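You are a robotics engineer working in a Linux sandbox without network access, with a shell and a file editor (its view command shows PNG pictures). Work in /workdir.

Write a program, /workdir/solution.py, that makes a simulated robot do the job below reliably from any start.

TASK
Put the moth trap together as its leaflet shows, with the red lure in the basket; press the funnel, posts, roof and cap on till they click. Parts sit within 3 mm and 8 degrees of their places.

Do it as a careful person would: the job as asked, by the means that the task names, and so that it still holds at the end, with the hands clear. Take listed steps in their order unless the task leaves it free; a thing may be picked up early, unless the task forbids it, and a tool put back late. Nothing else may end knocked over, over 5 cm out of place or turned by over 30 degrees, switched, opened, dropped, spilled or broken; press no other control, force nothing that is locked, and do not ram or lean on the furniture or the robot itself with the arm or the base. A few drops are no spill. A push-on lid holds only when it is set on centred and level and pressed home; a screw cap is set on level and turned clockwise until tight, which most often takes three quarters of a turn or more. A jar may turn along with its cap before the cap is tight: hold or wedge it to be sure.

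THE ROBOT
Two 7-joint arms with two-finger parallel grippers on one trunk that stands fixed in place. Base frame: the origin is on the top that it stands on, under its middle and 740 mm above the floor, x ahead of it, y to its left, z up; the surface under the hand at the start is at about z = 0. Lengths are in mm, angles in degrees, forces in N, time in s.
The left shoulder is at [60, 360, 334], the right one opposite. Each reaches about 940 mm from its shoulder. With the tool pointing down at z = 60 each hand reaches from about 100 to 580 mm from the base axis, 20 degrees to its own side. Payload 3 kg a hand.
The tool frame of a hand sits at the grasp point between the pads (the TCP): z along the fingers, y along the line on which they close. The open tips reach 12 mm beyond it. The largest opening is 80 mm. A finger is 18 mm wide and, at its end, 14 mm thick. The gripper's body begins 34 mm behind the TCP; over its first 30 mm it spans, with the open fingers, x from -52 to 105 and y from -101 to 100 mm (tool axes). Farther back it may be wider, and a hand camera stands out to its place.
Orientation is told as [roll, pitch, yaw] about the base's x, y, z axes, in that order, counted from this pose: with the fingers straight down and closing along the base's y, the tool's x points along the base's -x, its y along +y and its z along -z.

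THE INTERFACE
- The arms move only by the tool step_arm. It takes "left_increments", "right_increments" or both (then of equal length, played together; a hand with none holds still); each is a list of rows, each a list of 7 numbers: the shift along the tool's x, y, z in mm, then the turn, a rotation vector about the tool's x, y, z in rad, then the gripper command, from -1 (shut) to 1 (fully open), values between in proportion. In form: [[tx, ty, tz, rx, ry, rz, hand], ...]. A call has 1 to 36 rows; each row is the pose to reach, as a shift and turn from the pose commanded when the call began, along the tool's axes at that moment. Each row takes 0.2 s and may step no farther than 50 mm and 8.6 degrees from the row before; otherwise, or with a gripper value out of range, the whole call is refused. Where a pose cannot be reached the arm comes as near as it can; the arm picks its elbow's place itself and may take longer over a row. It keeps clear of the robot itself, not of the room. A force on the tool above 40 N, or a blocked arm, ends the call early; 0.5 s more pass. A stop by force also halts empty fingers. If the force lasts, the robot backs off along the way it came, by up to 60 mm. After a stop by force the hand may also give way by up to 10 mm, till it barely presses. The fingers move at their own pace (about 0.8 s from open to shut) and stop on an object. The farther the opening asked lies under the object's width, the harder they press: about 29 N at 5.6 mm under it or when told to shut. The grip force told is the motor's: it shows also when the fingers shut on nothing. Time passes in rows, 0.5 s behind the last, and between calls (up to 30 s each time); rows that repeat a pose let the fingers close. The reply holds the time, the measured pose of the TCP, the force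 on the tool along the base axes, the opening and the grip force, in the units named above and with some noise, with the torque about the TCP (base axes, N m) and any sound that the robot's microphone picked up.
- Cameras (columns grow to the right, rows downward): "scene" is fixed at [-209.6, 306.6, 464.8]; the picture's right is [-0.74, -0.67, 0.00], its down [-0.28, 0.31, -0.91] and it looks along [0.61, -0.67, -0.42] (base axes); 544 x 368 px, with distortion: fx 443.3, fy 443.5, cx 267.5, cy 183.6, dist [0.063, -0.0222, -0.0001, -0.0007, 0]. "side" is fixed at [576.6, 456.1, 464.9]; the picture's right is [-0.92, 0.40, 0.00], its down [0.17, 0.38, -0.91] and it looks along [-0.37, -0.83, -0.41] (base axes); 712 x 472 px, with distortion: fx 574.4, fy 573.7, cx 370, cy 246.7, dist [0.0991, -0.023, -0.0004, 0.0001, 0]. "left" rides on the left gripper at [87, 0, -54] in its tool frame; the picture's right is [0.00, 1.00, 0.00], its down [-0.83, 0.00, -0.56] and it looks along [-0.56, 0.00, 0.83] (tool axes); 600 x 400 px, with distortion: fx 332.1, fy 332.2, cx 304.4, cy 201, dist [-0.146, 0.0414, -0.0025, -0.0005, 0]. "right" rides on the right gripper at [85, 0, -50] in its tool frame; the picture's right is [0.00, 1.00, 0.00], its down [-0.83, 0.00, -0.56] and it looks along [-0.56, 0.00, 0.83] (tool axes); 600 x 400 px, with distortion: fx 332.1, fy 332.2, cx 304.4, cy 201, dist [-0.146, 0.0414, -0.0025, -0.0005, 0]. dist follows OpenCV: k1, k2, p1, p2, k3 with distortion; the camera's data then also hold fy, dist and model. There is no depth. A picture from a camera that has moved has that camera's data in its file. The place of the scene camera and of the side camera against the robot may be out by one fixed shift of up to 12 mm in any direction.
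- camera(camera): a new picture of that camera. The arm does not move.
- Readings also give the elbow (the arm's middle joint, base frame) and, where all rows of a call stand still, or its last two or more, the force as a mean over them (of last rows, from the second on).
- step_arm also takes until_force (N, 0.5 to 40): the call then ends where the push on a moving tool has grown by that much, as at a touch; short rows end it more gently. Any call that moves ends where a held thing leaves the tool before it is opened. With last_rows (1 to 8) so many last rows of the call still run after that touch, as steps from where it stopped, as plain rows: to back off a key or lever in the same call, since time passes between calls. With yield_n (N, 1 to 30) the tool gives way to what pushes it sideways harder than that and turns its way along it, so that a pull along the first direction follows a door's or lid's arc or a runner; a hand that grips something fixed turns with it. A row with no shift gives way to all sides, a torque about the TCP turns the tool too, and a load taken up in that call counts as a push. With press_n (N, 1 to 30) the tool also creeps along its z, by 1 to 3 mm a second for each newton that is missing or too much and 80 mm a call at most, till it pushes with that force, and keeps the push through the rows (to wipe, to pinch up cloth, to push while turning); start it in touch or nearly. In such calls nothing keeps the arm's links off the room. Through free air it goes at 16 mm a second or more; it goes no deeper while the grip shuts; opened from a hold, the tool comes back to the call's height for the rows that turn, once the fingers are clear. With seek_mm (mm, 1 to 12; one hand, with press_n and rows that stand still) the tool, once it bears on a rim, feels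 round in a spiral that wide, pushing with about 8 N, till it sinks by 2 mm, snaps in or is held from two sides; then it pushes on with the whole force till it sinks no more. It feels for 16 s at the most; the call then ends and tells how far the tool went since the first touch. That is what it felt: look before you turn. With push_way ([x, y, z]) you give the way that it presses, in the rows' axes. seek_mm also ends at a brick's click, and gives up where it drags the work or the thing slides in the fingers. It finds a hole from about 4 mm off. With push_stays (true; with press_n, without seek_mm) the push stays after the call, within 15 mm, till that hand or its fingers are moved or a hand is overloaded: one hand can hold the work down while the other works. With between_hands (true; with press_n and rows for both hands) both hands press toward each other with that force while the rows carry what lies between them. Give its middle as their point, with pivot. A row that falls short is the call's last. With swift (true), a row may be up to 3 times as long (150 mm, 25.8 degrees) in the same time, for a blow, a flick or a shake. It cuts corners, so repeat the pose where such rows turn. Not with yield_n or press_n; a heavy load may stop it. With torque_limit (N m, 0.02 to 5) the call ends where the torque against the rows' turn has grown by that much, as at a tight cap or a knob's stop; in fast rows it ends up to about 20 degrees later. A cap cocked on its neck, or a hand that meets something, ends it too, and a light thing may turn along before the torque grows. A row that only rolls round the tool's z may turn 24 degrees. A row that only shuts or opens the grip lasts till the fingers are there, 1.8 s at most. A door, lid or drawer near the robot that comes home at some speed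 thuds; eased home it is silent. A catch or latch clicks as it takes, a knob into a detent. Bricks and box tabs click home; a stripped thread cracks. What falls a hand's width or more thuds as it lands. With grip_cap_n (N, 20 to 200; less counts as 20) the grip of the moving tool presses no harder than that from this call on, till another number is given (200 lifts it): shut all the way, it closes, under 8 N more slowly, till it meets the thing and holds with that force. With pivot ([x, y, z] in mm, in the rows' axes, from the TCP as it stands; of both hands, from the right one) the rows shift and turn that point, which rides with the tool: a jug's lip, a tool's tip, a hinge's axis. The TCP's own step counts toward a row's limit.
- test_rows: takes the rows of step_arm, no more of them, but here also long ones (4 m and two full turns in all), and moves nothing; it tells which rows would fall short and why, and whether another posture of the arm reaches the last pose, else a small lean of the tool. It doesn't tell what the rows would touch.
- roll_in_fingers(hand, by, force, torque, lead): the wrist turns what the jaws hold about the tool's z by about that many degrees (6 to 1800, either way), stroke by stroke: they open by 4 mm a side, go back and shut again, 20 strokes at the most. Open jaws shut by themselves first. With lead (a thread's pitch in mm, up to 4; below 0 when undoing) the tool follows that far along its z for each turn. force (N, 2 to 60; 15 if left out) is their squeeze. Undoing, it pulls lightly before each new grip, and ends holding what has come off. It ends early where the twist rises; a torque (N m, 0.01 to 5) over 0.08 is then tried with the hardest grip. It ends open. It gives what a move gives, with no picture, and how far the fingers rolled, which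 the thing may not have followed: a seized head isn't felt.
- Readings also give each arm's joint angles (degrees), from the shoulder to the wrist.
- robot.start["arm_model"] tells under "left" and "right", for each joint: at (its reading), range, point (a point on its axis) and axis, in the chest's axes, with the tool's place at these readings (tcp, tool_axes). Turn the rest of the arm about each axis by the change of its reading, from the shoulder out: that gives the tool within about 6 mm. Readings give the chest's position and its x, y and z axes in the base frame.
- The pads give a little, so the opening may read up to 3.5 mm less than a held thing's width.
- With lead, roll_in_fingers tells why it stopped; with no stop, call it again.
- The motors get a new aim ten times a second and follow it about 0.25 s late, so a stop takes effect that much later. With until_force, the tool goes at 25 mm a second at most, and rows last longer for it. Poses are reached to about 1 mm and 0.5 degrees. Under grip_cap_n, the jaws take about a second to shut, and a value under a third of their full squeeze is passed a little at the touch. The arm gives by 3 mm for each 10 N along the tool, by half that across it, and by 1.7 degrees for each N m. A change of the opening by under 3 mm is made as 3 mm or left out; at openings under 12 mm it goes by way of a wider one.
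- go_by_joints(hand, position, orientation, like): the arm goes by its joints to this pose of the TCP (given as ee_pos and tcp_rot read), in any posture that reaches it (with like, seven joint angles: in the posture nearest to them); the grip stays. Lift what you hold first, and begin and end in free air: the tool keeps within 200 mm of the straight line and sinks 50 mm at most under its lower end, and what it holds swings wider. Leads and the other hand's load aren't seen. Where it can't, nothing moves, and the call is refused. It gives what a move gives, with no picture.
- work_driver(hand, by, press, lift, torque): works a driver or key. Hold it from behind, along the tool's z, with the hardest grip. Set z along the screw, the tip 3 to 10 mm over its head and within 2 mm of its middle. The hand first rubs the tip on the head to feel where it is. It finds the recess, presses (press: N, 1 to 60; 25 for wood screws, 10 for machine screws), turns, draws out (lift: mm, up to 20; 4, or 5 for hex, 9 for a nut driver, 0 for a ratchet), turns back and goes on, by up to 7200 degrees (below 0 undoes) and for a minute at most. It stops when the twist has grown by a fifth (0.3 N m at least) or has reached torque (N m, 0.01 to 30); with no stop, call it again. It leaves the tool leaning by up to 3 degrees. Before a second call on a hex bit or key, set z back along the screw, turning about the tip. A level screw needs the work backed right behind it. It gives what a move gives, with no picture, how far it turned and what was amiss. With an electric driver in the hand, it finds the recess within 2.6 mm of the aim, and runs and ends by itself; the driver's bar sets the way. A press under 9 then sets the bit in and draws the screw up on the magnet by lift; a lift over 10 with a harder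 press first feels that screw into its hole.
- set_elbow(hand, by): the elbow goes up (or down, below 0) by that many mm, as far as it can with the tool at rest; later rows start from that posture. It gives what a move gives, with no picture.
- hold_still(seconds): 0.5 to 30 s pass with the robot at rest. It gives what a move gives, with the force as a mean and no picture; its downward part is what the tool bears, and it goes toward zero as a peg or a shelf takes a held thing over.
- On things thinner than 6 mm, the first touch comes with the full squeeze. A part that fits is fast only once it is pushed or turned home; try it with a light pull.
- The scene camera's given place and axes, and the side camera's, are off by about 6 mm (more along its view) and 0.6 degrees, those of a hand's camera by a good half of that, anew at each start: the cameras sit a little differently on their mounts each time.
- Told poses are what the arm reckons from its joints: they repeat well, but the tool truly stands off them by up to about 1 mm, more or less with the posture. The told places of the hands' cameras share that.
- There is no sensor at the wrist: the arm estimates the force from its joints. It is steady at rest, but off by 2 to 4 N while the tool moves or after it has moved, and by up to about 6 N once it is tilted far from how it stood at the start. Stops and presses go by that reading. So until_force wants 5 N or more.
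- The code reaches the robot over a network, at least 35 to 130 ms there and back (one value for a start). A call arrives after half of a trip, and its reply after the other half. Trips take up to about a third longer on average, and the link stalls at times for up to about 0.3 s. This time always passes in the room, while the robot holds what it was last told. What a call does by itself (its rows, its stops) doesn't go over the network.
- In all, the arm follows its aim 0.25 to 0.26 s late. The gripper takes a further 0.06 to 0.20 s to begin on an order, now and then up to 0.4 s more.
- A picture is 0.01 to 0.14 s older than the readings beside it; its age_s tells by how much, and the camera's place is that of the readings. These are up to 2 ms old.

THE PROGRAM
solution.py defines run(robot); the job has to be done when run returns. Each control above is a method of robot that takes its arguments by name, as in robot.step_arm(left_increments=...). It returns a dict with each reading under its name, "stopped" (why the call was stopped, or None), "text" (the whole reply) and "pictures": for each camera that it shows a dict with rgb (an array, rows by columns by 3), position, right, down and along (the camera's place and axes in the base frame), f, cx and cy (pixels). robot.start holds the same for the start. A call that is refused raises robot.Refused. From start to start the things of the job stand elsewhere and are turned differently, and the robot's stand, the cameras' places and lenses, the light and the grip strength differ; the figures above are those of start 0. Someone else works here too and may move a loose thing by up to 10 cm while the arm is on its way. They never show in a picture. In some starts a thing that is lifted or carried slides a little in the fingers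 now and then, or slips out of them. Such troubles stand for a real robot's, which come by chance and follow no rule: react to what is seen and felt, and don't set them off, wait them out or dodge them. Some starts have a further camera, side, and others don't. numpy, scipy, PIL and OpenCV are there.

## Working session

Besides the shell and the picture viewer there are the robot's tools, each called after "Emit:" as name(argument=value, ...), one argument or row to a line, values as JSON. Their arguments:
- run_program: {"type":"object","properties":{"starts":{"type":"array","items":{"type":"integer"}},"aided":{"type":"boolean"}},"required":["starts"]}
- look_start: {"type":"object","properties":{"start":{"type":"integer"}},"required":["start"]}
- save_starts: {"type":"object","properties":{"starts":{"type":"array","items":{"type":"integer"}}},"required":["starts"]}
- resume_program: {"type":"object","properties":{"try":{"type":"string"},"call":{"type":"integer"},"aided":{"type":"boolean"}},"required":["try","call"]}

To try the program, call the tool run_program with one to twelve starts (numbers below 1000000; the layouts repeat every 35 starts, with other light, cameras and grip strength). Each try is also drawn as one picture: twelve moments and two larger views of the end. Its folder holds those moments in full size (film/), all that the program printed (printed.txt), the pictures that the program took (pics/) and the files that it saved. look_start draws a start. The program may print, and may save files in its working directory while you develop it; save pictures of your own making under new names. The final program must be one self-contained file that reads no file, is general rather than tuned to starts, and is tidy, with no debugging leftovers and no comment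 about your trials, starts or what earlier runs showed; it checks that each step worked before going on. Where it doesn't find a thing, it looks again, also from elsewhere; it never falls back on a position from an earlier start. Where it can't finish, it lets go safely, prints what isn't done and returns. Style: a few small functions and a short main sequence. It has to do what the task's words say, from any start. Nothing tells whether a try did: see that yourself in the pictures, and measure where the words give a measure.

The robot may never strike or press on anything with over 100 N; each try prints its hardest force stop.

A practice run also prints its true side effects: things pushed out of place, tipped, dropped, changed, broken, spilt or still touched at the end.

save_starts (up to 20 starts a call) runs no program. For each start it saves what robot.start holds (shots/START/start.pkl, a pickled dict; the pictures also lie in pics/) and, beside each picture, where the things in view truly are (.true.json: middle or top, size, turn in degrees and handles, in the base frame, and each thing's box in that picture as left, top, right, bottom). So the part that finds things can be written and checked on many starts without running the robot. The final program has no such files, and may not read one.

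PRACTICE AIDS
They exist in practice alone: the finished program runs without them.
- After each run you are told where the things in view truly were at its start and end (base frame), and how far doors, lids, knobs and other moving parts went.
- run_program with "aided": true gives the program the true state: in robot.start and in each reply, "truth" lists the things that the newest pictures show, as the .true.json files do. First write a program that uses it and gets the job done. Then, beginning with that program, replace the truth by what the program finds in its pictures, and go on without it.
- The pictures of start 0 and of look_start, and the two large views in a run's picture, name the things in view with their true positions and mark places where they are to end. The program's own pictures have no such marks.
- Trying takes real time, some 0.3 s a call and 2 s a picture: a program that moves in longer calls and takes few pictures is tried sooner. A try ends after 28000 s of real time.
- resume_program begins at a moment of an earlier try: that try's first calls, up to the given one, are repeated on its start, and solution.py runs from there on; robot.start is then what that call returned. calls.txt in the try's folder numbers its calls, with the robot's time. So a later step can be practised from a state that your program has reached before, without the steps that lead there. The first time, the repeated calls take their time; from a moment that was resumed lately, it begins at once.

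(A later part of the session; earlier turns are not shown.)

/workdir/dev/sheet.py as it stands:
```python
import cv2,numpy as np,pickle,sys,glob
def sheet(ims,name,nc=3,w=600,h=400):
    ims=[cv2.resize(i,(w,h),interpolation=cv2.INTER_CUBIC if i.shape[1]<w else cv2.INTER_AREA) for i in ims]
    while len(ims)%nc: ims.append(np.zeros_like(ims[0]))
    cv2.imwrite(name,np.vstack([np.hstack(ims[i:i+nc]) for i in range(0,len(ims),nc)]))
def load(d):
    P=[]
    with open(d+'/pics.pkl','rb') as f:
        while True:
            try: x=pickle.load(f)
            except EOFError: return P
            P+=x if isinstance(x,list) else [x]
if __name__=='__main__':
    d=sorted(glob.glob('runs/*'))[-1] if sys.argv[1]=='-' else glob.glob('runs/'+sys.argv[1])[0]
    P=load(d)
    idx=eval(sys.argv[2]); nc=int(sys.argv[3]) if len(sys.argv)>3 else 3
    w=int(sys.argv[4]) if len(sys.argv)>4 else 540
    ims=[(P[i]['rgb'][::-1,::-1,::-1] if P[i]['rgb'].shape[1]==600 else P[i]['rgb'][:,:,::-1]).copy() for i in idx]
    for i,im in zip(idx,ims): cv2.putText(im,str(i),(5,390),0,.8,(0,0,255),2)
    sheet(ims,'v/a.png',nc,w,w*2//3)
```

```bash
cd /workdir; cat dev/p3.py dev/p4.py
```

```text
# ---------------------------------------------------------------- the parts

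class Shape:
    """A body made of outlines of (radius, height), each turned about an upright axis at an offset along x."""

    def __init__(self, outline, socket=()):
        self.outlines = [(0, outline)] + [(side * SOCKETS_AT, socket) for side in (-1, 1) if socket]
        self.radius, self.height = np.max(outline + list(socket), 0)
        self.sections = []
        for offset, corners in self.outlines:
            section = np.zeros((900, 900), np.uint8)
            cv2.fillPoly(section, [np.int32([(10 * r if r else -9, 10 * z + 10) for r, z in corners])], 1)
            self.sections.append((offset, cv2.erode(section, np.ones((3, 3))) > 0))

    def holds(self, points):
        x, y, z = np.moveaxis(points, -1, 0)
        return np.any([section[np.int32(10 * z + 10.5).clip(0, 899), np.int32(10 * np.hypot(x - offset, y)).clip(0, 899)]
                       for offset, section in self.sections], 0)

    def edges(self, eye):
        """Points on the rims and on the contours seen from the eye, and the directions of these lines."""
        points, ways = [], []
        for offset, corners in self.outlines:
            x, y, z = eye - (offset, 0, 0)
            for (r0, z0), (r1, z1) in zip(corners, corners[1:] + corners[:1]):
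                if r0:
                    around = spin(2, np.arange(0, 360, 6 if r0 > 25 else 12))
                    points.append(around @ (r0, 0, z0) + (offset, 0, 0))
                    ways.append(around[:, :, 1])
                if r0 and z1 - z0 > 4:
                    half = np.arccos(np.clip((r0 + (r1 - r0) * (z - z0) / (z1 - z0)) / np.hypot(x, y), -1, 1))
                    for side in spin(2, np.degrees(np.arctan2(y, x) + np.array([half, -half]))):
                        line, way = along(side @ (r0, 0, z0), side @ (r1, 0, z1))
                        points.append(line + (offset, 0, 0))
                        ways.append(way)
        return np.concatenate(points), np.concatenate(ways)


def along(start, end, gap=1.5):
    """Points spread along a line, and its direction at each."""
    length = np.linalg.norm(np.subtract(end, start))
    points = np.linspace(start, end, 3 + min(int(length / gap), 20))[1:-1]
    return points, np.tile(np.subtract(end, start) / length, (len(points), 1))


class Fingers:
    """The two fingers at an opening, in the tool's frame."""

    PAD_EDGES = [((8.9, 9.4, -4.5), (8.9, 9.4, 9)), ((8.9, 14.3, -4.5), (8.9, 14.3, 9)), ((8, 7.9, -5.5), (-7, 7.9, -5.5)),
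                 ((8.9, 1.5, 10), (8.9, 9, 10)), ((-7.8, 1.5, -5.5), (-7.8, 7.5, -5.5))]

    def __init__(self, opening):
        self.opening = opening

    def holds(self, points):
        x, y, z = np.moveaxis(points, -1, 0)
        y, flare = np.abs(y) - self.opening / 2, np.maximum(0, -5 - z)
        return (np.abs(x) < 10.5 + 0.15 * flare) & (z < 12) & (y > -1) & (y < 16 + 0.6 * flare)

    def edges(self, eye):
        lines = [along(*(np.add(ends, (0, self.opening / 2, 0)) * (1, side, 1)), gap=0.7)
                 for ends in self.PAD_EDGES for side in (-1, 1)]
        return [np.concatenate(column) for column in zip(*lines)]


SOCKETS_AT = 46
BUCKET = Shape([(0, 0), (42.1, 0), (49.8, 75), (52.4, 75), (52.4, 84.3), (46.7, 84.1), (39.5, 3.5), (0, 3.5)])
FUNNEL = Shape([(18.9, 0), (22, 0), (37, 26), (58, 26), (58, 29.9), (33.8, 29.9)],
               [(5.1, 29.9), (9.4, 29.9), (9.4, 42), (5.1, 42)])
POST = Shape([(0, 0), (3.9, 0), (4.9, 1.3), (4.9, 12.9), (6.9, 12.9), (6.9, 57), (4.9, 57), (4.9, 68.7), (3.9, 70), (0, 70)])
ROOF = Shape([(12.1, 0), (67.9, 0), (67.9, 3.8), (19.9, 3.8), (19.9, 15.7), (12.1, 15.7)],
             [(5.4, 3.8), (8.9, 3.8), (8.9, 10.5), (5.4, 10.5)])
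BASKET = Shape([(0, 0), (10.7, 0), (11.6, 1.2), (11.6, 29.5), (15.9, 29.5), (15.9, 33.5), (11.6, 33.5), (11.6, 41.8),
                (8.8, 42.6), (8.8, 4), (0, 4)])
LURE = Shape([(0, 0), (5.9, 0), (5.9, 30.3), (0, 30.3)])
CAP = Shape([(0, 0), (15.4, 0), (15.5, 11.9), (7, 13.4), (4.7, 20.8), (8, 20.8), (8, 23.9), (0, 23.9)])


# ---------------------------------------------------------------- seeing

def nudge(change):
    """The pose for a small shift and a turn, given as six numbers."""
    return frame(change[:3], Rotation.from_rotvec(np.radians(change[3:])).as_matrix())


def camera_pose(picture):
    axes = np.transpose([picture["right"], picture["down"], picture["along"]])
    return frame(picture["position"], Rotation.from_matrix(axes).as_matrix())


class View:
    """A picture of the hand camera, with the poses of the camera and the tool."""

    def __init__(self, picture, eye, tool, opening):
        self.picture, self.eye, self.tool, self.opening = picture, eye, tool, opening
        sharp = edge_maps(picture["rgb"])
        self.edges = [sharp, cv2.GaussianBlur(sharp, (0, 0), 1) * 1.3, cv2.GaussianBlur(sharp, (0, 0), 2) * 2]

    def project(self, points):
        x, y, z = np.moveaxis(carry(np.linalg.inv(self.eye), points), -1, 0)
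        x, y = x / np.maximum(z, 1e-3), y / np.maximum(z, 1e-3)
        k1, k2, p1, p2, k3 = self.picture["dist"]
        r = np.minimum(x * x + y * y, 2)
        gain = 1 + r * (k1 + r * (k2 + r * k3)) + 2 * (p1 * y + p2 * x).clip(-0.1, 0.1)
        return np.stack([self.picture["f"] * (x * gain + p2 * r) + self.picture["cx"],
                         self.picture["fy"] * (y * gain + p1 * r) + self.picture["cy"]], -1)

    def shows(self, points, solids=()):
        """Which points lie in the picture and are not hidden by these (shape, pose) pairs."""
        seen = (np.abs(self.project(points) / self.picture["rgb"].shape[1::-1] - 0.5) < 0.49).all(-1)
        rays = self.eye[:3, 3] - points[seen]
        rays = points[seen, None] + (rays / np.linalg.norm(rays, axis=1)[:, None])[:, None] * RAY_STEPS[:, None]
        for shape, pose in solids:
            open_rays = ~shape.holds(carry(np.linalg.inv(pose), rays)).any(1)
            seen[seen], rays = open_rays, rays[open_rays]
        return seen



def edge_maps(rgb):
    """How sharp an edge lies at each pixel, from 0 to 1, in one picture for each of eight directions."""
    image = cv2.GaussianBlur(np.float32(rgb), (0, 0), 0.8)
    across, down = (cv2.Sobel(image, -1, *order, scale=1 / 8) for order in ((1, 0), (0, 1)))
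    grain = 1.5 + 0.025 * cv2.blur(image.mean(2), (9, 9))
    maps = []
    for angle in np.arange(8) * np.pi / 8:
        way = np.array([np.cos(angle), np.sin(angle)])
        offsets = np.stack(np.meshgrid(*[np.arange(-3, 4)] * 2), -1)
        beside, ahead = offsets @ (-way[1], way[0]), offsets @ way
        stroke = np.exp(-(ahead / 2.5) ** 2 - (beside / 0.5) ** 2)
        slope = np.linalg.norm(cv2.filter2D(np.float32(way[0] * down - way[1] * across), -1, stroke / stroke.sum()), axis=2)
        nearby = cv2.dilate(slope, np.ones((7, 7)))
        maps.append(slope ** 2 / (nearby + 1e-6) / (nearby + grain))
    return np.concatenate(maps)


RAY_STEPS = np.r_[np.arange(1, 20, 0.7), np.arange(20, 190, 1.7)]


def fit(view, bodies, pose, spread, hiding=()):
    """Lays (shape, relative pose) bodies onto the picture's edges, from a pose that is known to within spread.

    Gives the pose and how well the edges agree, from 0 to 1. With hiding=None every edge counts as seen.
    """
    rng, spread = np.random.default_rng(0), np.array(spread, float)
    change, quality = np.zeros(6), 0.0
    for scope, count, blurs in ((1.3, 8000, (2, 1, 1)), (0.25, 800, (1, 1, 0, 0)), (0.08, 400, (0, 0, 0, 0, 0))):
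        now = pose @ nudge(change)
        lines = [(shape.edges(carry(np.linalg.inv(now @ place), view.eye[:3, 3])), place) for shape, place in bodies]
        points = np.concatenate([carry(place, line[0]) for line, place in lines])
        ways = np.concatenate([line[1] @ place[:3, :3].T for line, place in lines])
        solids = [] if hiding is None else [(Fingers(view.opening), view.tool), *hiding, *((s, now @ p) for s, p in bodies)]
        seen = np.flatnonzero(view.shows(carry(now, points), solids))
        if len(seen) < 25:
            return pose, 0.0
        seen = rng.permutation(seen)[:200 if scope > 1 else 600]
        points, pixels = points[seen], view.project(carry(now, points[seen]))
        across, down = (view.project(carry(now, points + 0.01 * ways[seen])) - pixels).T
        slopes = np.array([view.project(carry(pose @ nudge(change + 0.01 * unit), points)) - pixels for unit in np.eye(6)]) / 0.01
        pixels[:, 1] += np.round(np.arctan2(down, across) * 8 / np.pi) % 8 * len(view.picture["rgb"])
        trials = rng.normal(size=(count, 6)) * spread * scope
        for blur in blurs:
            at = np.float32(pixels + np.tensordot(trials, slopes, 1))
            agreement = cv2.remap(view.edges[blur], at, None, cv2.INTER_LINEAR if blur else cv2.INTER_CUBIC).mean(1)
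            best = np.argsort((((trials + change) / spread) ** 2).sum(1) - 200 * agreement)[:20]
            step, quality = trials[best[0]], agreement[best[0]]
            scatter = rng.normal(size=(400, 20)) @ (trials[best] - trials[best].mean(0)) / 7
            trials = np.r_[trials[best], np.repeat(trials[best], 20, 0) + scatter]
        change += step
    return pose @ nudge(change), quality


# ---------------------------------------------------------------- finding things on the table

def from_above(view, image, height=0.0, grid=TABLE):
    """An image of the view, redrawn on the table's grid as if it lay at this height."""
    return cv2.remap(np.float32(image), np.float32(view.project(grid + (0, 0, height))), None, cv2.INTER_LINEAR)


def uncovered(view, solids):
    """1 at the pixels that neither the fingers nor these (shape, pose) pairs cover."""
    mask = np.ones(view.picture["rgb"].shape[:2], np.uint8)
    finger = np.array([(x, view.opening / 2 + y, z) for x in (-11, 12) for y, z in ((-1, 12), (16, 12), (-1, -20), (36, -30))])
    hulls = [carry(view.tool, finger * (1, side, 1)) for side in (-1, 1)]
    hulls += [carry(pose, shape.edges(np.array([1e3, 0, 0]))[0]) for shape, pose in solids]
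    for points in hulls:
        if view.shows(points).any():
            cv2.fillConvexPoly(mask, cv2.convexHull(np.int32(view.project(points).clip(-3000, 3000))), 0)
    return cv2.erode(mask, np.ones((7, 7)))


def log_colours(view):
    return np.log(cv2.blur(np.float32(view.picture["rgb"]), (3, 3)) + 4)


def table_colour(views):
    """The usual log colour of the stretch of table ahead of the arm."""
    points = TABLE[(TABLE_X > 200) & (TABLE_X < 440)][::4, (TABLE_Y > -500) & (TABLE_Y < 100)].reshape(-1, 3)
    pixels = [np.int32(view.project(points[view.shows(points)])) for view in views]
    return np.median(np.concatenate([log_colours(view)[at[:, 1], at[:, 0]] for view, at in zip(views, pixels)]), 0)


def likeness(view, grey, colour):
    """How much each pixel looks like a colour, from 0 to 1, where the table has the log colour grey."""
    red, light, blue = np.moveaxis(log_colours(view) - grey, 2, 0)
    red, blue = red - light, blue - light
    neutral = np.minimum(0.2 - np.abs(red), 0.35 + blue) / 0.1
    return {"yellow": np.minimum(-0.45 - blue, 0.5 - red) / 0.2, "green": (-0.06 - red) / 0.15, "red": (red - 0.45) / 0.25,
            "neutral": neutral, "white": np.minimum(neutral, 0.4 + light / 1.3), "grey": np.minimum(neutral, (0.6 - np.abs(light)) / 0.1)}[colour].clip(0, 1)


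def likely_places(views, grey, shape, colour, rests, known, allowed):
    """The poses, best first, at which a body in one of its rest poses is filled with its colour and ringed by another."""
    masks = [uncovered(view, known) for view in views]
    images = [np.dstack([likeness(view, grey, colour) * mask, mask]) for view, mask in zip(views, masks)]
    low, high = np.percentile(carry(rests[0], shape.edges(np.array([1e3, 0, 0]))[0])[:, 2], (0, 100))
    heights = high - np.array([2, 0.3 * (high - low), 0.5 * (high - low), 0.8 * (high - low)])
    span = CELL * np.arange(-30, 31)
    scores = np.zeros((len(rests),) + allowed.shape)
    for height in heights:
        total = sum(from_above(view, image, height) for view, image in zip(views, images))
        plane = np.stack(np.meshgrid(span, span, height, indexing="ij"), -1)[:, :, 0]
        for score, rest in zip(scores, rests):
            inside = shape.holds(carry(np.linalg.inv(rest), plane))
            away = cv2.distanceTransform(np.uint8(~inside), cv2.DIST_L2, 3) * CELL
            fill, ring = (cv2.filter2D(total, -1, kernel / kernel.sum()) for kernel in (inside, (away > 5) & (away < 14)))
            share = [both[..., 0] / (both[..., 1] + 1e-3) for both in (fill, ring)]
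            score += (share[0] - share[1]) * np.minimum(fill[..., 1], ring[..., 1]).clip(0, 0.7) / 0.7 / len(heights)
    best = np.float32(scores.max(0) * allowed)
    peaks = np.argwhere((best == cv2.dilate(best, np.ones((7, 7)))) & (best > max(0.03, 0.3 * best.max())))
    peaks = sorted(map(tuple, peaks), key=lambda cell: -best[cell])[:12 if colour == "white" else 4]
    return [frame(TABLE[cell]) @ rests[scores[:, cell[0], cell[1]].argmax()] for cell in peaks]


def survey_room(views, grey):
    """The y of the wall's foot and the x of the leaflet's foot: where the grey of the table ends."""
    masks = [uncovered(view, []) for view in views]
    total = sum(from_above(view, np.dstack([(log_colours(view) - grey) * mask[..., None], mask])) for view, mask in zip(views, masks))
    red, light, blue = np.moveaxis(total[..., :3] / (total[..., 3:] + 1e-3), 2, 0)
    steps = [np.median((blue - red)[(TABLE_X > 200) & (TABLE_X < 450)], 0), np.median(light[:, (TABLE_Y > -400) & (TABLE_Y < -100)], 1)]
    steps = [np.convolve(profile, [1, 1, 1, 0, -1, -1, -1], "same") for profile in steps]
    return TABLE_Y[np.argmax(steps[0] * (TABLE_Y < -450))], TABLE_X[np.argmax(steps[1] * (TABLE_X > 380) * (TABLE_X < 600))]


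def clutter_heights(views, grey, known):
    """On every third cell of the grid, how high something other than the known parts may stand."""
    images = []
    for view in views:
        mask = uncovered(view, known)
        smooth = view.edges[0].reshape(8, *mask.shape).max(0) < 0.45
        calm = cv2.erode(np.uint8(smooth & (likeness(view, grey, "grey") > 0.3)), np.ones((3, 3)))
        _, patches, sizes, _ = cv2.connectedComponentsWithStats(calm, connectivity=4)
        images.append(np.dstack([calm * mask * (sizes[patches, 4] > 3000), mask]))
    standing, heights = True, 0
    for height in range(0, 260, 10):
        bare, seen = np.moveaxis(sum(from_above(view, image, height, COARSE) for view, image in zip(views, images)), 2, 0)
        standing = standing & (bare < 0.5) & ((seen > 0.5) | (height > 0))
        heights = heights + 10 * standing
    return cv2.morphologyEx(np.float32(heights), cv2.MORPH_OPEN, np.ones((3, 3)))
```

```bash
cd /workdir; cat dev/p5.py dev/devhooks.py dev/lib.py
```

```text
# ---------------------------------------------------------------- the job

ALL_ROUND = range(0, 360, 15)
# Places of the tool (x, y, z), yaw and pitch from which the hand camera sees the table.
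OUTLOOKS = [((400, -400, 380), 0, 40), ((330, -300, 340), 0, 50), ((430, -220, 380), 0, 25),
            ((340, -100, 380), 20, 42), ((420, 0, 380), 20, 28), ((260, 80, 380), 55, 40)]
ON_TABLE = np.array([1, 1, 0.7, 0.3, 0.3, 1])
HOVER = 50


class Part:
    """A part of the trap: how it looks, where it is gripped, where it belongs, and where it is now.

    The fingers close on a width, at a distance off the part's axis, with their tips at a height over its foot.
    The foot of the part meets the trap at the height rim, slides in freely down to tight, and ends at its seat.
    """

    def __init__(self, name, shape, colour, width, off, tips, seat, rim, tight, clicks=False):
        self.name, self.shape, self.colour, self.clicks = name, shape, colour, clicks
        self.width, self.off, self.tips = width, off, tips
        self.seat, self.rim, self.tight = frame(seat), rim, tight
        self.pose, self.mounted = None, False

    def grips(self):
        """The tool poses, in the part's frame, by which it can be held, each with a cost."""
        if self.shape is BUCKET:
            turns = [(around, yaw, 0) for around in ALL_ROUND for yaw in (90, 270)]
        elif self.shape is FUNNEL:
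            turns = [(around, yaw + skew, abs(skew) / 4) for around in (0, 180) for yaw in (90, 270) for skew in range(-60, 61, 20)]
        elif self.shape is ROOF:
            turns = [(0, yaw + skew, 0) for yaw in (0, 180) for skew in range(-45, 46, 15)]
        else:
            turns = [(0, yaw, 0) for yaw in ALL_ROUND]
        return [(frame(turn=spin(2, around)) @ tool_pose((self.off, 0, self.tips + spin(1, abs(pitch))[0] @ (12, 0, 9)), yaw, pitch),
                 cost + 0.7 * abs(pitch)) for around, yaw, cost in turns for pitch in (0, 12, -12, 24, -24, 36, -36)]

    def rests(self):
        """The poses, over the origin, in which it can stand."""
        return [raised(np.eye(4), 4 if self.shape is POST else 0)]

    def body(self):
        return self.shape, self.pose

    def cylinder(self):
        """An upright cylinder (x, y, radius, top) round the part."""
        ends = carry(self.pose, [(0, 0, 0), (0, 0, self.shape.height)])
        lying = np.sin(np.radians(tilt_of(self.pose)))
        return (*ends.mean(0)[:2], self.shape.radius + lying * self.shape.height / 2, ends[:, 2].max() + lying * self.shape.radius)

    def balls(self):
        """Balls (x, y, z, radius) that cover the part, in its frame."""
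        radius = min(self.shape.radius, 16)
        ring = spin(2, np.arange(0, 360, 30 if radius < self.shape.radius else 360)) @ (self.shape.radius - radius, 0, 0)
        return [(*(spot + (0, 0, z)), radius) for spot in ring for z in np.arange(min(radius, 8), self.shape.height, 1.6 * radius)]


def trap_parts():
    """The parts in the order of the leaflet."""
    return [Part("bucket", BUCKET, "white", 6, 49.3, 64, (0, 0, 0), 0, 0),
            Part("funnel", FUNNEL, "yellow", 18, SOCKETS_AT, 31.3, (0, 0, 58.6), 84.3, 60, clicks=True),
            Part("first post", POST, "green", 14, 0, 38, (SOCKETS_AT, 0, 88.7), 100.6, 90.5, clicks=True),
            Part("second post", POST, "green", 14, 0, 38, (-SOCKETS_AT, 0, 88.7), 100.6, 90.5, clicks=True),
            Part("roof", ROOF, "green", 39.5, 0, 5.3, (0, 0, 146), 158.7, 147.5, clicks=True),
            Part("basket", BASKET, "white", 22, 0, 34.5, (0, 0, 132.7), 161.7, 161),
            Part("red lure", LURE, "red", 11, 0, 19, (0, 0, 137), 175.3, 137),
            Part("cap", CAP, "yellow", 30, 0, 2.5, (0, 0, 167.3), 175.3, 169, clicks=True)]


class Bench:
    """The work place: the arm, its camera, the parts, and the trap that grows out of them."""

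    def __init__(self, robot):
        self.robot, self.parts = robot, trap_parts()
        self.held = self.hold = self.trap = self.grey = None
        self.arm = Arm(robot, self.obstacles)
        self.mount = self.told_mount = np.linalg.inv(self.arm.pose) @ camera_pose(robot.start["pictures"]["right"])

    def others(self, *but):
        return [part for part in self.parts if part.pose is not None and part is not self.held and part not in but]

    def obstacles(self, *but):
        return [part.cylinder() for part in self.others(*but)]

    def built(self):
        return [part for part in self.parts if part.mounted]

    def hiding(self, view, *but):
        """The bodies that may hide something in this view."""
        return [part.body() for part in self.others(*but)] + ([(self.held.shape, view.tool @ self.hold)] if self.held else [])

    # ------------------------------------------------------------ looking

    def look(self):
        picture = self.robot.camera(camera="right")["pictures"]["right"]
        self.arm.pose = camera_pose(picture) @ np.linalg.inv(self.told_mount)
        return View(picture, self.arm.pose @ self.mount, self.arm.pose, self.arm.opening)

    def look_from(self, place, yaw, pitch):
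        self.arm.travel(self.arm.choose([(tool_pose(place, yaw, pitch), 0)])[1])
        return self.look()

    def calibrate(self, views):
        """Finds how the camera sits on the hand from where it sees the finger pads."""
        fits = [fit(view, [(Fingers(view.opening), np.eye(4))], view.tool, (4, 4, 4, 0.15, 0.15, 0.15), None) for view in views]
        errors = np.array([np.linalg.inv(pose) @ view.tool for view, (pose, quality) in zip(views, fits) if quality > 0.55])
        if not len(errors):
            raise Trouble("the camera does not see the fingers")
        self.mount = frame(np.median(errors[:, :3, 3], 0), Rotation.from_matrix(errors[:, :3, :3]).mean().as_matrix()) @ self.told_mount
        LOG("calibration", six(self.mount @ np.linalg.inv(self.told_mount)), [round(float(q), 2) for _, q in fits])  #dev
        for view in views:
            view.eye = view.tool @ self.mount

    def survey(self):
        """Looks over the table for the parts and for what stands about."""
        self.arm.open_to(80)
        views = [self.look_from(*outlook) for outlook in OUTLOOKS]
        self.calibrate(views)
        self.grey = table_colour(views)
        wall, leaflet = survey_room(views, self.grey)
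        self.arm.room.wall, self.arm.room.leaflet = wall, leaflet
        for part in sorted(self.parts, key=lambda part: -part.shape.radius):
            part.pose = self.spot(part, views, part.rests())
        heights = clutter_heights(views, self.grey, [part.body() for part in self.others()])
        x, y, _ = np.moveaxis(COARSE, 2, 0)
        self.arm.room = Room(wall, leaflet, heights * (x > 170) * (x < leaflet - 15) * (y > wall + 15))
        LOG("room", wall, leaflet)  #dev

    def match(self, view, part, pose, spread, turning=False):
        """The pose of a part in a view, close to the given one, and how sure that is."""
        hiding = self.hiding(view, part, *(self.built() if part.mounted else []))
        pose, quality = fit(view, [(part.shape, np.eye(4))], pose, ON_TABLE * (spread, spread, 1, 1, 1, 3), hiding)
        if turning and len(part.shape.outlines) > 1:
            turns = [pose @ frame(turn=spin(2, turn)) for turn in range(0, 180, 12)]
            pose, quality = max((fit(view, [(part.shape, np.eye(4))], turned, (0.3, 0.3, 0.3, 0.1, 0.1, 5), hiding) for turned in turns),
                                key=lambda result: result[1])
        return pose, quality * colour_share(view, self.grey, part.shape, part.colour, pose, hiding)

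    def spot(self, part, views, rests):
        """Where these views show a part, or None."""
        room, (x, y, _) = self.arm.room, np.moveaxis(TABLE, 2, 0)
        allowed = (x < room.leaflet - 5) & (y > room.wall + 5) & (y < 280)
        for cx, cy, radius, _ in STAND:
            allowed &= np.hypot(x - cx, y - cy) > radius
        known = [body for view in views[-1:] for body in self.hiding(view, part, *(self.built() if part.mounted else []))]
        found = []
        for guess in likely_places(views, self.grey, part.shape, part.colour, rests, known, allowed):
            middle = carry(guess, [(0, 0, part.shape.height / 2)])
            near = sorted((view for view in views if view.shows(middle, [(Fingers(view.opening), view.tool)] + known)[0]),
                          key=lambda view: np.linalg.norm(view.project(middle) - (300, 170)))[:3]
            results = sorted(((*self.match(view, part, guess, 4), view) for view in near), key=lambda result: -result[1])[:2]
            if results:
                found.append((np.mean([result[1] for result in results]), results[0][0], results[0][2]))
        quality, pose, view = max(found, key=lambda result: result[0], default=(0, None, None))
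        LOG("   spot", part.name, [(round(float(f[0]), 2), *f[1][:2, 3].round().astype(int).tolist()) for f in found])  #dev
        return self.match(view, part, pose, 1, turning=True)[0] if quality > SURE else None

    def search(self, part, rests):
        """Looks for a part from where the hand is, and then from all the outlooks, the nearest first."""
        last = self.arm.pose if part.pose is None else part.pose
        pose = self.spot(part, [self.look()], rests)
        for lower in (0, 70):
            for (x, y, z), yaw, pitch in sorted(OUTLOOKS, key=lambda outlook: abs(outlook[0][1] - last[1, 3])):
                if pose is not None:
                    return pose
                pose = self.spot(part, [self.look_from((x, y, z - lower), yaw + lower / 3, pitch)], rests)
        raise Trouble("the %s is nowhere to be seen" % part.name)

    def set_trap(self, pose):
        self.trap = frame((*pose[:2, 3], 0), spin(2, yaw_of(pose)))
        for part in self.built():
            part.pose = self.trap @ part.seat

    def see_trap(self, view, spread):
        """Measures the trap in a view: its pose there, or None if it is not where it was."""
        built = self.built()
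        turn = 1 if len(built) > 1 else 0.001
        pose, quality = fit(view, [(part.shape, part.seat) for part in built], self.trap,
                            ON_TABLE * (spread, spread, 1, 1, 1, turn * spread), self.hiding(view, *built))
        LOG("   trap", round(float(quality), 2), six(np.linalg.inv(self.trap) @ pose))  #dev
        if quality < SURE:
            return None
        self.set_trap(pose @ raised(np.eye(4), built[-1].seat[2, 3]))
        return pose

    def see_held(self, view):
        """Measures how the part sits in the fingers; it may have slid."""
        body, hiding = [(self.held.shape, self.hold)], [part.body() for part in self.others()]
        kept, slid = (fit(view, body, view.tool, spread, hiding) for spread in ((0.3, 0.3, 0.3, 0.2, 0.2, 0.3), (3, 0.5, 4, 1.5, 5, 2)))
        LOG("   held", round(float(kept[1]), 2), six(np.linalg.inv(view.tool) @ kept[0]), round(float(slid[1]), 2), six(np.linalg.inv(view.tool) @ slid[0]))  #dev
        self.hold = np.linalg.inv(view.tool) @ (slid if slid[1] > kept[1] + 0.04 else kept)[0] @ self.hold
        self.carry_load()

    def carry_load(self):
        self.arm.load = [(*carry(self.hold, ball[:3]), ball[3]) for ball in self.held.balls()]
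        self.arm.held_width = self.held.width

    # ------------------------------------------------------------ handling

    def take(self, part):
        """Grips a part where it stands and lifts it."""
        arm, opening = self.arm, min(part.width + 22, 80)
        arm.open_to(opening)
        for _ in range(6):
            if part.pose is None:
                part.pose = self.search(part, part.rests())
            grips = part.grips()
            index, q = arm.choose([(upright(part.pose) @ grip, cost) for grip, cost in grips], HOVER, (opening, self.obstacles(part)))
            arm.travel(q)
            if self.close_in(part, grips[index][0]):
                break
        else:
            raise Trouble("the fingers do not get round the " + part.name)
        arm.open_to(0)
        if abs(arm.opening - part.width) > 3.5:
            raise Lost("the fingers missed the " + part.name)
        view = self.look()
        pose, quality = self.match(view, part, part.pose, 1)
        LOG("   gripped", round(float(quality), 2), six(np.linalg.inv(part.pose) @ pose))  #dev
        self.held, self.hold = part, np.linalg.inv(view.tool) @ pose
        self.carry_load()
        arm.step(raised(arm.pose, HOVER), pace=8, wait=1)

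    def close_in(self, part, grip):
        """Lowers the open fingers round a part, looking on the way; False if it is not where it was thought to be."""
        arm, planned = self.arm, upright(part.pose) @ grip
        for height, spread, leeway in ((18, 4, 15), (0, 1, 3)):
            pose, quality = self.match(self.look(), part, part.pose, spread, turning=height > 0)
            LOG("   close", part.name, round(float(quality), 2), six(np.linalg.inv(part.pose) @ pose))  #dev
            if quality < SURE:
                self.rise(planned)
                part.pose = self.search(part, part.rests())
                return False
            goal = raised(upright(pose) @ grip, part.pose[2, 3] - pose[2, 3])
            part.pose, moved = pose, np.linalg.norm(goal[:3, 3] - planned[:3, 3])
            if moved > leeway or (goal[:3, :3] * planned[:3, :3]).sum() < 2.9:
                self.rise(planned)
                return False
            planned = goal
            arm.step(raised(goal, height), pace=5, until_force=10)
            if arm.miss(raised(goal, height)) > 2.5:
                self.rise(planned)
                return False
        return True

    def rise(self, over):
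        """Takes the hand straight up until it hovers over a pose."""
        height = over[2, 3] + HOVER - self.arm.pose[2, 3]
        if height > 3:
            self.arm.step(raised(self.arm.pose, height), pace=10)

    def let_go(self):
        part, self.arm.load, self.held = self.held, [], None
        part.pose = self.arm.pose @ self.hold
        self.arm.open_to(part.width + 20)
        self.rise(self.arm.pose)

    def set_down(self, pose):
        """Stands the held part on the table at a pose, turned as suits the arm."""
        arm = self.arm
        goals = [pose @ frame(turn=spin(2, turn)) @ np.linalg.inv(self.hold) for turn in ALL_ROUND]
        index, q = arm.choose([(goal, 0) for goal in goals], HOVER, (arm.opening + 20, self.obstacles()))
        arm.travel(q)
        seat = goals[index] @ self.hold
        self.see_held(self.look())
        arm.step(raised(seat @ np.linalg.inv(self.hold), -3), pace=4, until_force=6)
        self.let_go()

    def free_space(self, places):
        """By how much each place has more room than building the trap there needs."""
        room, (x, y, _) = self.arm.room, np.moveaxis(places, -1, 0)
        reach = np.hypot(x - SHOULDER[0], y - SHOULDER[1])
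        spare = [reach - 340, 620 - reach, room.leaflet - 85 - x, y - room.wall - 150, np.hypot(x, y) - 210, 200 - y]
        spare += [np.hypot(x - cx, y - cy) - max(125, radius + 75) for cx, cy, radius, _ in self.obstacles(self.parts[0])]
        for lowest, need in ((0, 70), (70, 120)):
            clutter = np.r_[COARSE[room.heights > lowest], [(0, 1e4, 0)]]
            spare.append(np.linalg.norm(places[..., None, :2] - clutter[:, :2], axis=-1).min(-1) - need)
        return np.min(spare, 0)

    def stand_bucket(self, bucket):
        """Sees to it that the bucket stands where there is room to build."""
        for _ in range(3):
            if bucket.pose is None:
                bucket.pose = self.search(bucket, bucket.rests())
            spare, here = self.free_space(COARSE), self.free_space(bucket.pose[:3, 3])
            LOG("spare here", round(here), "best", round(spare.max()))  #dev
            if here > min(0, spare.max() - 20):
                break
            place = COARSE.reshape(-1, 3)[np.argmax(spare.clip(None, 30) - 0.02 * np.linalg.norm(COARSE - bucket.pose[:3, 3], axis=2))]
            self.take(bucket)
            self.set_down(frame(place))
            pose, quality = self.match(self.look(), bucket, upright(raised(bucket.pose, -bucket.pose[2, 3])), 4)
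            bucket.pose = pose if quality > SURE else None
        bucket.mounted = True
        self.set_trap(bucket.pose)

    def bring(self, part):
        """Carries the held part over its place; gives the turn against the trap in which it is to go on."""
        arm, turns = self.arm, (0, 180) if part.shape is ROOF else ALL_ROUND
        for _ in range(4):
            goals = [self.trap @ part.seat @ frame(turn=spin(2, turn)) @ np.linalg.inv(self.hold) for turn in turns]
            aside = frame((-max(0, part.shape.radius - 20), 0, 0))
            rise = part.rim - part.seat[2, 3] + 40
            index, _ = arm.choose([(raised(goal, rise - 38), 0) for goal in goals], 38)
            arm.travel(arm.choose([(raised(goals[index], rise) @ aside, 0)])[1])
            view = self.look()
            self.see_held(view)
            if self.see_trap(view, 4) is not None:
                return turns[index]
            top = [built for built in self.built() if built.shape.radius > 50][-1]
            self.set_trap(self.search(top, [top.seat]))
        raise Trouble("the trap is not to be made out")

    def insert(self, part):
        """Lowers the held part onto its place until it has gone in."""
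        arm, turn = self.arm, frame(turn=spin(2, self.bring(part)))
        entry, seen = part.rim - part.seat[2, 3], self.trap
        stop = part.rim - part.tips + 2 if part.shape is LURE else part.seat[2, 3] - 3

        def goal(foot, shift=(0, 0)):
            place = carry(seen, part.seat[:3, 3] + (0, 0, foot - part.seat[2, 3]))
            return frame(place, (self.trap @ turn)[:3, :3]) @ np.linalg.inv(self.hold) @ frame((*shift, 0))

        arm.step(goal(part.rim + 22))
        for shift in ((0, 0), (0, 0), (1.4, 0), (-1.4, 0), (0, 1.4), (0, -1.4), (2.8, 0), (-2.8, 0)):
            for gap in (12, 5):
                arm.step(goal(part.rim + gap, shift), pace=6)
                view = self.look()
                self.see_held(view)
                fresh = self.see_trap(view, 1)
                seen = seen if fresh is None else fresh
            LOG("   off", six(np.linalg.inv(goal(part.rim + 5)) @ arm.pose))  #dev
            arm.step(goal(stop, shift), pace=3, until_force=6)
            LOG("   foot", self.foot(), "tight", part.tight)  #dev
            if self.foot() < max(part.tight, stop) + 3.5 and self.push_in(part):
                part.seat = part.seat @ turn
                return
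            arm.step(raised(arm.pose, part.rim + 12 - self.foot()), pace=6)
        raise Trouble("the %s does not go in" % part.name)

    def foot(self):
        return (self.arm.pose @ self.hold)[2, 3]

    def push_in(self, part):
        """Presses the held part down; tells whether it has gone in."""
        if part.shape in (FUNNEL, LURE):
            return True
        for force in (15, 22, 30, 30, 30):
            before, part.clicked = self.foot(), self.arm.press(force)
            LOG("   pressed", force, self.foot(), "seat", part.seat[2, 3])  #dev
            if part.clicked or before - self.foot() < 0.5 and (force == 30 or not part.clicks and self.foot() < part.seat[2, 3] + 2):
                break
        return self.foot() < part.rim - 4

    def press_on_top(self, part):
        """Presses a part that sits in its place down with the fingertips."""
        arm, wide = self.arm, part.shape is FUNNEL
        top = 29.9 if wide else part.shape.height
        arm.open_to(80 if wide else 8 if part.shape is ROOF else 0)
        yaws = [yaw + skew for yaw in (0, 180) for skew in (-30, 0, 30)] if wide else ALL_ROUND
        goals = [tool_pose((0, 0, top + 12), yaw) for yaw in yaws]
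        index, q = arm.choose([(part.pose @ goal, 0) for goal in goals], HOVER)
        arm.travel(q)
        if self.see_trap(self.look(), 2) is None:
            raise Trouble("the trap is not where it was")
        arm.step(raised(part.pose @ goals[index], -3), pace=4, until_force=6)
        part.clicked = any(arm.press(force) for force in (20, 30, 30))
        self.rise(arm.pose)

    def seated(self, part):
        """Whether a picture shows the part in its place."""
        view = self.look()
        if part.shape is LURE:
            return True
        pose = self.see_trap(view, 2)
        if pose is None:
            return False
        found, quality = fit(view, [(part.shape, np.eye(4))], pose @ part.seat, (0.5, 0.5, 3, 2, 2, 0.5), self.hiding(view, part))
        LOG("   seated", round(float(quality), 2), six(np.linalg.inv(pose @ part.seat) @ found))  #dev
        return quality > SURE and abs(found[2, 3] - (pose @ part.seat)[2, 3]) < 2 and tilt_of(found) < 4

    def mount_part(self, part):
        """Fetches a part and puts it on the trap."""
        part.clicked = False
        self.take(part)
        self.insert(part)
        self.let_go()
        part.mounted = True
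        if part.shape is FUNNEL:
            self.trap, part.seat = self.trap @ frame(turn=part.seat[:3, :3]), frame(part.seat[:3, 3])
        self.set_trap(self.trap)
        for _ in range(2):
            if self.seated(part) and (part.clicked or not part.clicks):
                return
            self.press_on_top(part)
        if not (self.seated(part) and (part.clicked or not part.clicks)):
            raise Trouble("the %s is not home" % part.name)

    def persist(self, step, part):
        """Does a step, and begins it anew if the part gets out of the fingers."""
        for _ in range(5):
            try:
                return step(part)
            except Lost as why:
                print("Again, as", why)
                self.held, self.arm.load = None, []
                self.arm.open_to(part.width + 22)
                if self.arm.pose[2, 3] < 100:
                    self.rise(part.pose @ frame((0, 0, part.tips + 12)))
        raise Trouble("the %s does not stay in the fingers" % part.name)

    def stand_back(self):
        """Puts down what is still held and takes the hand away."""
        if self.held:
            self.set_down(upright(self.held.pose))
        self.arm.travel(self.arm.choose([(tool_pose(*outlook), 0) for outlook in OUTLOOKS])[1])


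SURE = 0.27


def upright(pose):
    return frame(pose[:3, 3], spin(2, yaw_of(pose)))


def colour_share(view, grey, shape, colour, pose, hiding):
    """How much of a body at this pose has its colour in the view, where seven tenths count as all."""
    if colour == "white":
        colour = "neutral"
    points = np.random.default_rng(0).uniform((-1, -1, 0), 1, (3000, 3)) * (shape.radius, shape.radius, shape.height)
    points = carry(pose, points[shape.holds(points)][:150])
    pixels = np.int32(view.project(points[view.shows(points, [(Fingers(view.opening), view.tool), *hiding])]))
    return min(1, likeness(view, grey, colour)[pixels[:, 1], pixels[:, 0]].sum() / (0.7 * len(pixels) + 1))


def run(robot):
    bench = Bench(robot)
    WATCH(bench)  #dev
    try:
        park_left_arm(robot)
        bench.survey()
        bench.persist(bench.stand_bucket, bench.parts[0])
        for part in bench.parts[1:]:
            LOG("=====", part.name)  #dev
            bench.persist(bench.mount_part, part)
        print("The trap is together.")
    except Trouble as why:
        print("Not done:", why, "- not mounted:", ", ".join(part.name for part in bench.parts if not part.mounted))
    try:
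        bench.stand_back()
    except Trouble as why:
        print("Not clear of the work:", why)


import pickle, sys, time
np.set_printoptions(suppress=True,precision=1,linewidth=200)
NPIC=[0]; T0=time.time()
def six(T): return np.r_[T[:3,3],np.degrees(Rotation.from_matrix(T[:3,:3]).as_rotvec())]
def callers(n):
    f=sys._getframe(n); names=[]
    while f and len(names)<3 and f.f_code.co_name!='<module>':
        if f.f_code.co_name[0]!='<': names.append(f.f_code.co_name)
        f=f.f_back
    return '<'.join(names)
def TRACE(arm,r):
    ex=[l for l in r['text'].split('\n') if not l.startswith(('clock','left','right_','right joints','chest','truth','head','stops so far'))]
    ex=['TOUCH' if 'changed by as much' in l else l[:150] for l in ex]
    LOG('  %6.1f'%r['clock'],callers(3),arm.pose[:3,3].round(1),np.array(r['right_tcp_rot']).round(1),'F',np.array(r['right_contact_force']),'o',arm.opening,'g',r['right_grip_force'],arm.q.round().astype(int),*ex)
def LOG(*a):
    with open('log.txt','a') as f: print(*a,file=f)
TNAME={'bucket':'trap bucket','funnel':'trap funnel','roof':'trap roof','basket':'lure basket','red lure':'red lure','first post':'roof post','second post':'roof post','cap':'basket cap'}
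def WATCH(bench):
    real=bench.robot
    class Proxy:
        def __getattr__(self,k): return getattr(real,k)
        def camera(self,camera):
            r=real.camera(camera=camera); p=r['pictures'][camera]; arm=bench.arm
            state=[(q.name,q.pose,q.mounted,q.seat) for q in bench.parts]
            with open('pics.pkl','ab') as f: pickle.dump(dict(p,tag=callers(3),tool=arm.pose.copy(),truth=r.get('truth'),opening=arm.opening,q=arm.q,mount=bench.mount,told=bench.told_mount,grey=bench.grey,state=state,held=bench.held and bench.held.name,hold=bench.hold,trap=bench.trap,room=(arm.room.wall,arm.room.leaflet)),f)
            note=[]
            for q in bench.parts:
                pose=camera_pose(p)@np.linalg.inv(bench.told_mount)@bench.hold if q is bench.held else q.pose
                ts=[t for t in r.get('truth') or [] if t['name']==TNAME[q.name]]
                if pose is None or not ts: continue
                c=carry(pose,(0,0,q.shape.height/2+.4)); t=min(ts,key=lambda t:np.linalg.norm(c-t['centre'])); d=np.array(t['centre'])-c
                if q is bench.held or (np.linalg.norm(d)>6 or t['tilt']>1) and (len(ts)>1 or q.shape is not POST): note.append('%s%s d=%s tilt %s/%.0f'%('HELD ' if q is bench.held else '',q.name,d@arm.pose[:3,:3] if q is bench.held else d,t['tilt'],tilt_of(pose)))
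            LOG('     pic',NPIC[0],'t%.0f'%(time.time()-T0),*note); NPIC[0]+=1
            return r
    bench.robot=Proxy()
# offline access to the final-style parts
import sys,glob,time; sys.path.insert(0,'/workdir/dev')
from sheet import sheet,load
import os
LOG=print
for _f in ('p1','p2','p3','p4','p5'):
    if os.path.exists('/workdir/dev/%s.py'%_f): exec(compile(open('/workdir/dev/%s.py'%_f).read(),_f,'exec'))
np.set_printoptions(suppress=True,precision=2,linewidth=170)
inv=np.linalg.inv
SH={'trap bucket':BUCKET,'trap funnel':FUNNEL,'trap roof':ROOF,'lure basket':BASKET,'red lure':LURE,'roof post':POST,'basket cap':CAP}
def tpose(t): return frame([*t['centre'][:2],np.mean(t['foot_top_z'])-SH[t['name']].height/2-.4*(t['name']!='roof post')],spin(2,t['yaw']))
def six(T): return np.r_[T[:3,3],np.degrees(Rotation.from_matrix(T[:3,:3]).as_rotvec())]
def getmount(P):
    for p in P:
        if 'tool' not in p: p['tool']=tool_pose(p['ee'],*p['rpy'][::-1])
        p.setdefault('opening',80)
    M=np.array([inv(p['tool'])@camera_pose(p) for p in P]); return frame(np.median(M[:,:3,3],0),Rotation.from_matrix(M[:,:3,:3]).mean().as_matrix())
def mkview(p,M,C=np.eye(4)):
    tool=camera_pose(p)@inv(M); return View(p,tool@C@M,tool,p['opening'])
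def fingercal(p,M,sp=(3,3,3,.15,.15,.15)):
    v=mkview(p,M); T,q=fit(v,[(Fingers(p['opening']),np.eye(4))],v.tool,sp,None); return inv(T)@v.tool,q
def overlay(v,bodies,size=400,pad=.6):
    U=[]
    for s,T in bodies:
        P=carry(T,s.edges(carry(inv(T),v.eye[:3,3]))[0]); U.append(v.project(P[v.shows(P,[(Fingers(v.opening),v.tool)]+bodies if isinstance(s,Shape) else [])]))
    u=np.concatenate(U)
    if len(u)<2: u=np.array([[0,0],[600,400.]])
    c=(u.min(0)+u.max(0))/2; k=size/2/max(20,(u.max(0)-u.min(0)).max()*pad); h=size/2
    im=cv2.warpAffine(v.picture['rgb'][:,:,::-1],np.array([[-k,0,h+k*c[0]],[0,-k,h+k*c[1]]]),(size,size),flags=cv2.INTER_CUBIC); im=np.clip(255*(im/max(1,im.max()))**.6,0,255).astype(np.uint8)
    for a in (h-k*(u-c)).round().astype(int): cv2.circle(im,tuple(map(int,a)),1,(255,0,0),-1)
    return im
```

```bash
cd /workdir; cat dev/t9.py; cat dev/sheet.py; head -30 truth_all.txt; ls runs | head -40; ls runs/010_start16 runs/010_start16/film
```

```text
from lib import *
import lib
lib.TRACE=lambda *a:None
lines=[]; lib.LOG=lambda *a:lines.append(a)
TN={'bucket':'trap bucket','funnel':'trap funnel','roof':'trap roof','basket':'lure basket','red lure':'red lure','first post':'roof post','second post':'roof post','cap':'basket cap'}
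import pickle
for d in sorted(glob.glob('runs/007*')):
    P=load(d); M=getmount(P); t0=time.time(); lines.clear()
    class R: start=pickle.load(open('shots/0/start.pkl','rb'))
    b=Bench(R); b.mount=b.told_mount=M; V=[mkview(p,M) for p in P]; it=iter(V); b.look_from=lambda *a:next(it); b.arm.open_to=lambda w:None
    b.survey(); out=[]
    for q in b.parts:
        ts=[t for p in P for t in p['truth'] if t['name']==TN[q.name]]
        if q.pose is None: out.append(q.name+' MISSING'); continue
        t=min(ts,key=lambda t:np.hypot(*(q.pose[:2,3]-t['centre'][:2]))); l=[l for l in lines if l[0]=='   spot' and l[1]==q.name][0][2]; qs=sorted(l)[::-1]; other=[x[0] for x in qs if np.hypot(x[1]-qs[0][1],x[2]-qs[0][2])>15]
        out.append('%s %.0f%s %.2f/%.2f'%(q.name[:3],np.hypot(*(q.pose[:2,3]-t['centre'][:2])),' y%.0f'%((yaw_of(q.pose)-t['yaw']+90)%180-90) if len(q.shape.outlines)>1 else '',qs[0][0],max(other,default=0)))
    sp=b.free_space(COARSE); print(d[9:],' | '.join(out),'spare',round(b.free_space(b.parts[0].pose[:3,3])),round(sp.max()),round(time.time()-t0))
import cv2,numpy as np,pickle,sys,glob
def sheet(ims,name,nc=3,w=600,h=400):
    ims=[cv2.resize(i,(w,h),interpolation=cv2.INTER_CUBIC if i.shape[1]<w else cv2.INTER_AREA) for i in ims]
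    while len(ims)%nc: ims.append(np.zeros_like(ims[0]))
    cv2.imwrite(name,np.vstack([np.hstack(ims[i:i+nc]) for i in range(0,len(ims),nc)]))
def load(d):
    P=[]
    with open(d+'/pics.pkl','rb') as f:
        while True:
            try: x=pickle.load(f)
            except EOFError: return P
            P+=x if isinstance(x,list) else [x]
if __name__=='__main__':
    d=sorted(glob.glob('runs/*'))[-1] if sys.argv[1]=='-' else glob.glob('runs/'+sys.argv[1])[0]
    P=load(d)
    idx=eval(sys.argv[2]); nc=int(sys.argv[3]) if len(sys.argv)>3 else 3
    w=int(sys.argv[4]) if len(sys.argv)>4 else 540
    ims=[(P[i]['rgb'][::-1,::-1,::-1] if P[i]['rgb'].shape[1]==600 else P[i]['rgb'][:,:,::-1]).copy() for i in idx]
    for i,im in zip(idx,ims): cv2.putText(im,str(i),(5,390),0,.8,(0,0,255),2)
    sheet(ims,'v/a.png',nc,w,w*2//3)
== 0 ['scene', 'right', 'left', 'side'] [600.0, -112.3, 287.8] [0.0, 0.0, 0.0] [348.2, -476.3, 273.8] [-0.1, 0.0, 0.1] [-0.1, -0.1, 334.0]
    basket cap [464, -365, 13] [31, 31, 25] 59.0 
    cracked barrel [329, 135, 58] [39, 39, 106] -90.0 
    leaflet [615, -200, 133] [420, 193, 265] -90.0 
    lure basket [350, -177, 22] [32, 32, 43] 113.0 
    red lure [376, -252, 16] [12, 12, 32] -115.0 
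    roof post [288, -300, 39] [14, 14, 70] -90.0 
    roof post [340, -300, 39] [14, 14, 70] -90.0 
    trap bucket [241, -199, 43] [105, 105, 85] 17.0 
    trap funnel [265, -11, 22] [116, 116, 43] 19.0 
    trap roof [427, -47, 9] [136, 136, 17] -94.0 
== 1 ['scene', 'right', 'left', 'side'] [634.1, -3.6, 351.2] [0.0, 0.0, 0.0] [326.2, -486.3, 344.2] [-0.1, 0.1, 0.0] [0.2, -0.1, 334.1]
    basket cap [260, -414, 13] [31, 31, 25] 101.0 
    leaflet [563, 320, 133] [420, 193, 265] -90.0 
    leaflet [565, -200, 133] [420, 193, 265] -90.0 
    lure basket [226, -145, 22] [32, 32, 43] 175.0 
    red lure [368, -323, 16] [12, 12, 32] 43.0 
    roof post [238, -300, 39] [14, 14, 70] -90.0 
    roof post [290, -300, 39] [14, 14, 70] -90.0 
    trap bucket [329, -187, 43] [105, 105, 85] 92.0 
    trap funnel [78, -163, 22] [116, 116, 43] 41.0 
    trap roof [338, -16, 9] [136, 136, 17] -92.0 
== 2 ['scene', 'right', 'left', 'side'] [550.7, -99.5, 270.3] [0.0, -0.1, 0.0] [458.6, -491.1, 315.5] [0.0, 0.0, 0.0] [-0.0, -0.2, 334.0]
    basket cap [201, -233, 13] [31, 31, 25] -15.0 
    cracked barrel [279, 135, 58] [39, 39, 106] -90.0 
    leaflet [565, -200, 133] [420, 193, 265] -90.0 
    lure basket [144, -461, 22] [32, 32, 43] -30.0 
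    red lure [280, -467, 16] [12, 12, 32] -21.0 
    roof post [238, -300, 39] [14, 14, 70] -90.0 
    roof post [290, -300, 39] [14, 14, 70] -90.0 
003_start0
004_start3
005_start4
006_start4
007_start14
007_start2
007_start29
007_start32
007_start40
007_start58
007_start61
007_start68
007_start77
007_start86
007_start9
007_start97
008_start16
009_start16
010_start16
runs/010_start16:
calls.txt
film
film.png
log.txt
pics
pics.pkl
printed.txt
solution.py

runs/010_start16/film:
00_0s.png
01_24s.png
02_41s.png
03_62s.png
04_80s.png
05_103s.png
06_122s.png
07_152s.png
08_178s.png
09_225s.png
10_265s.png
11_316s.png
```

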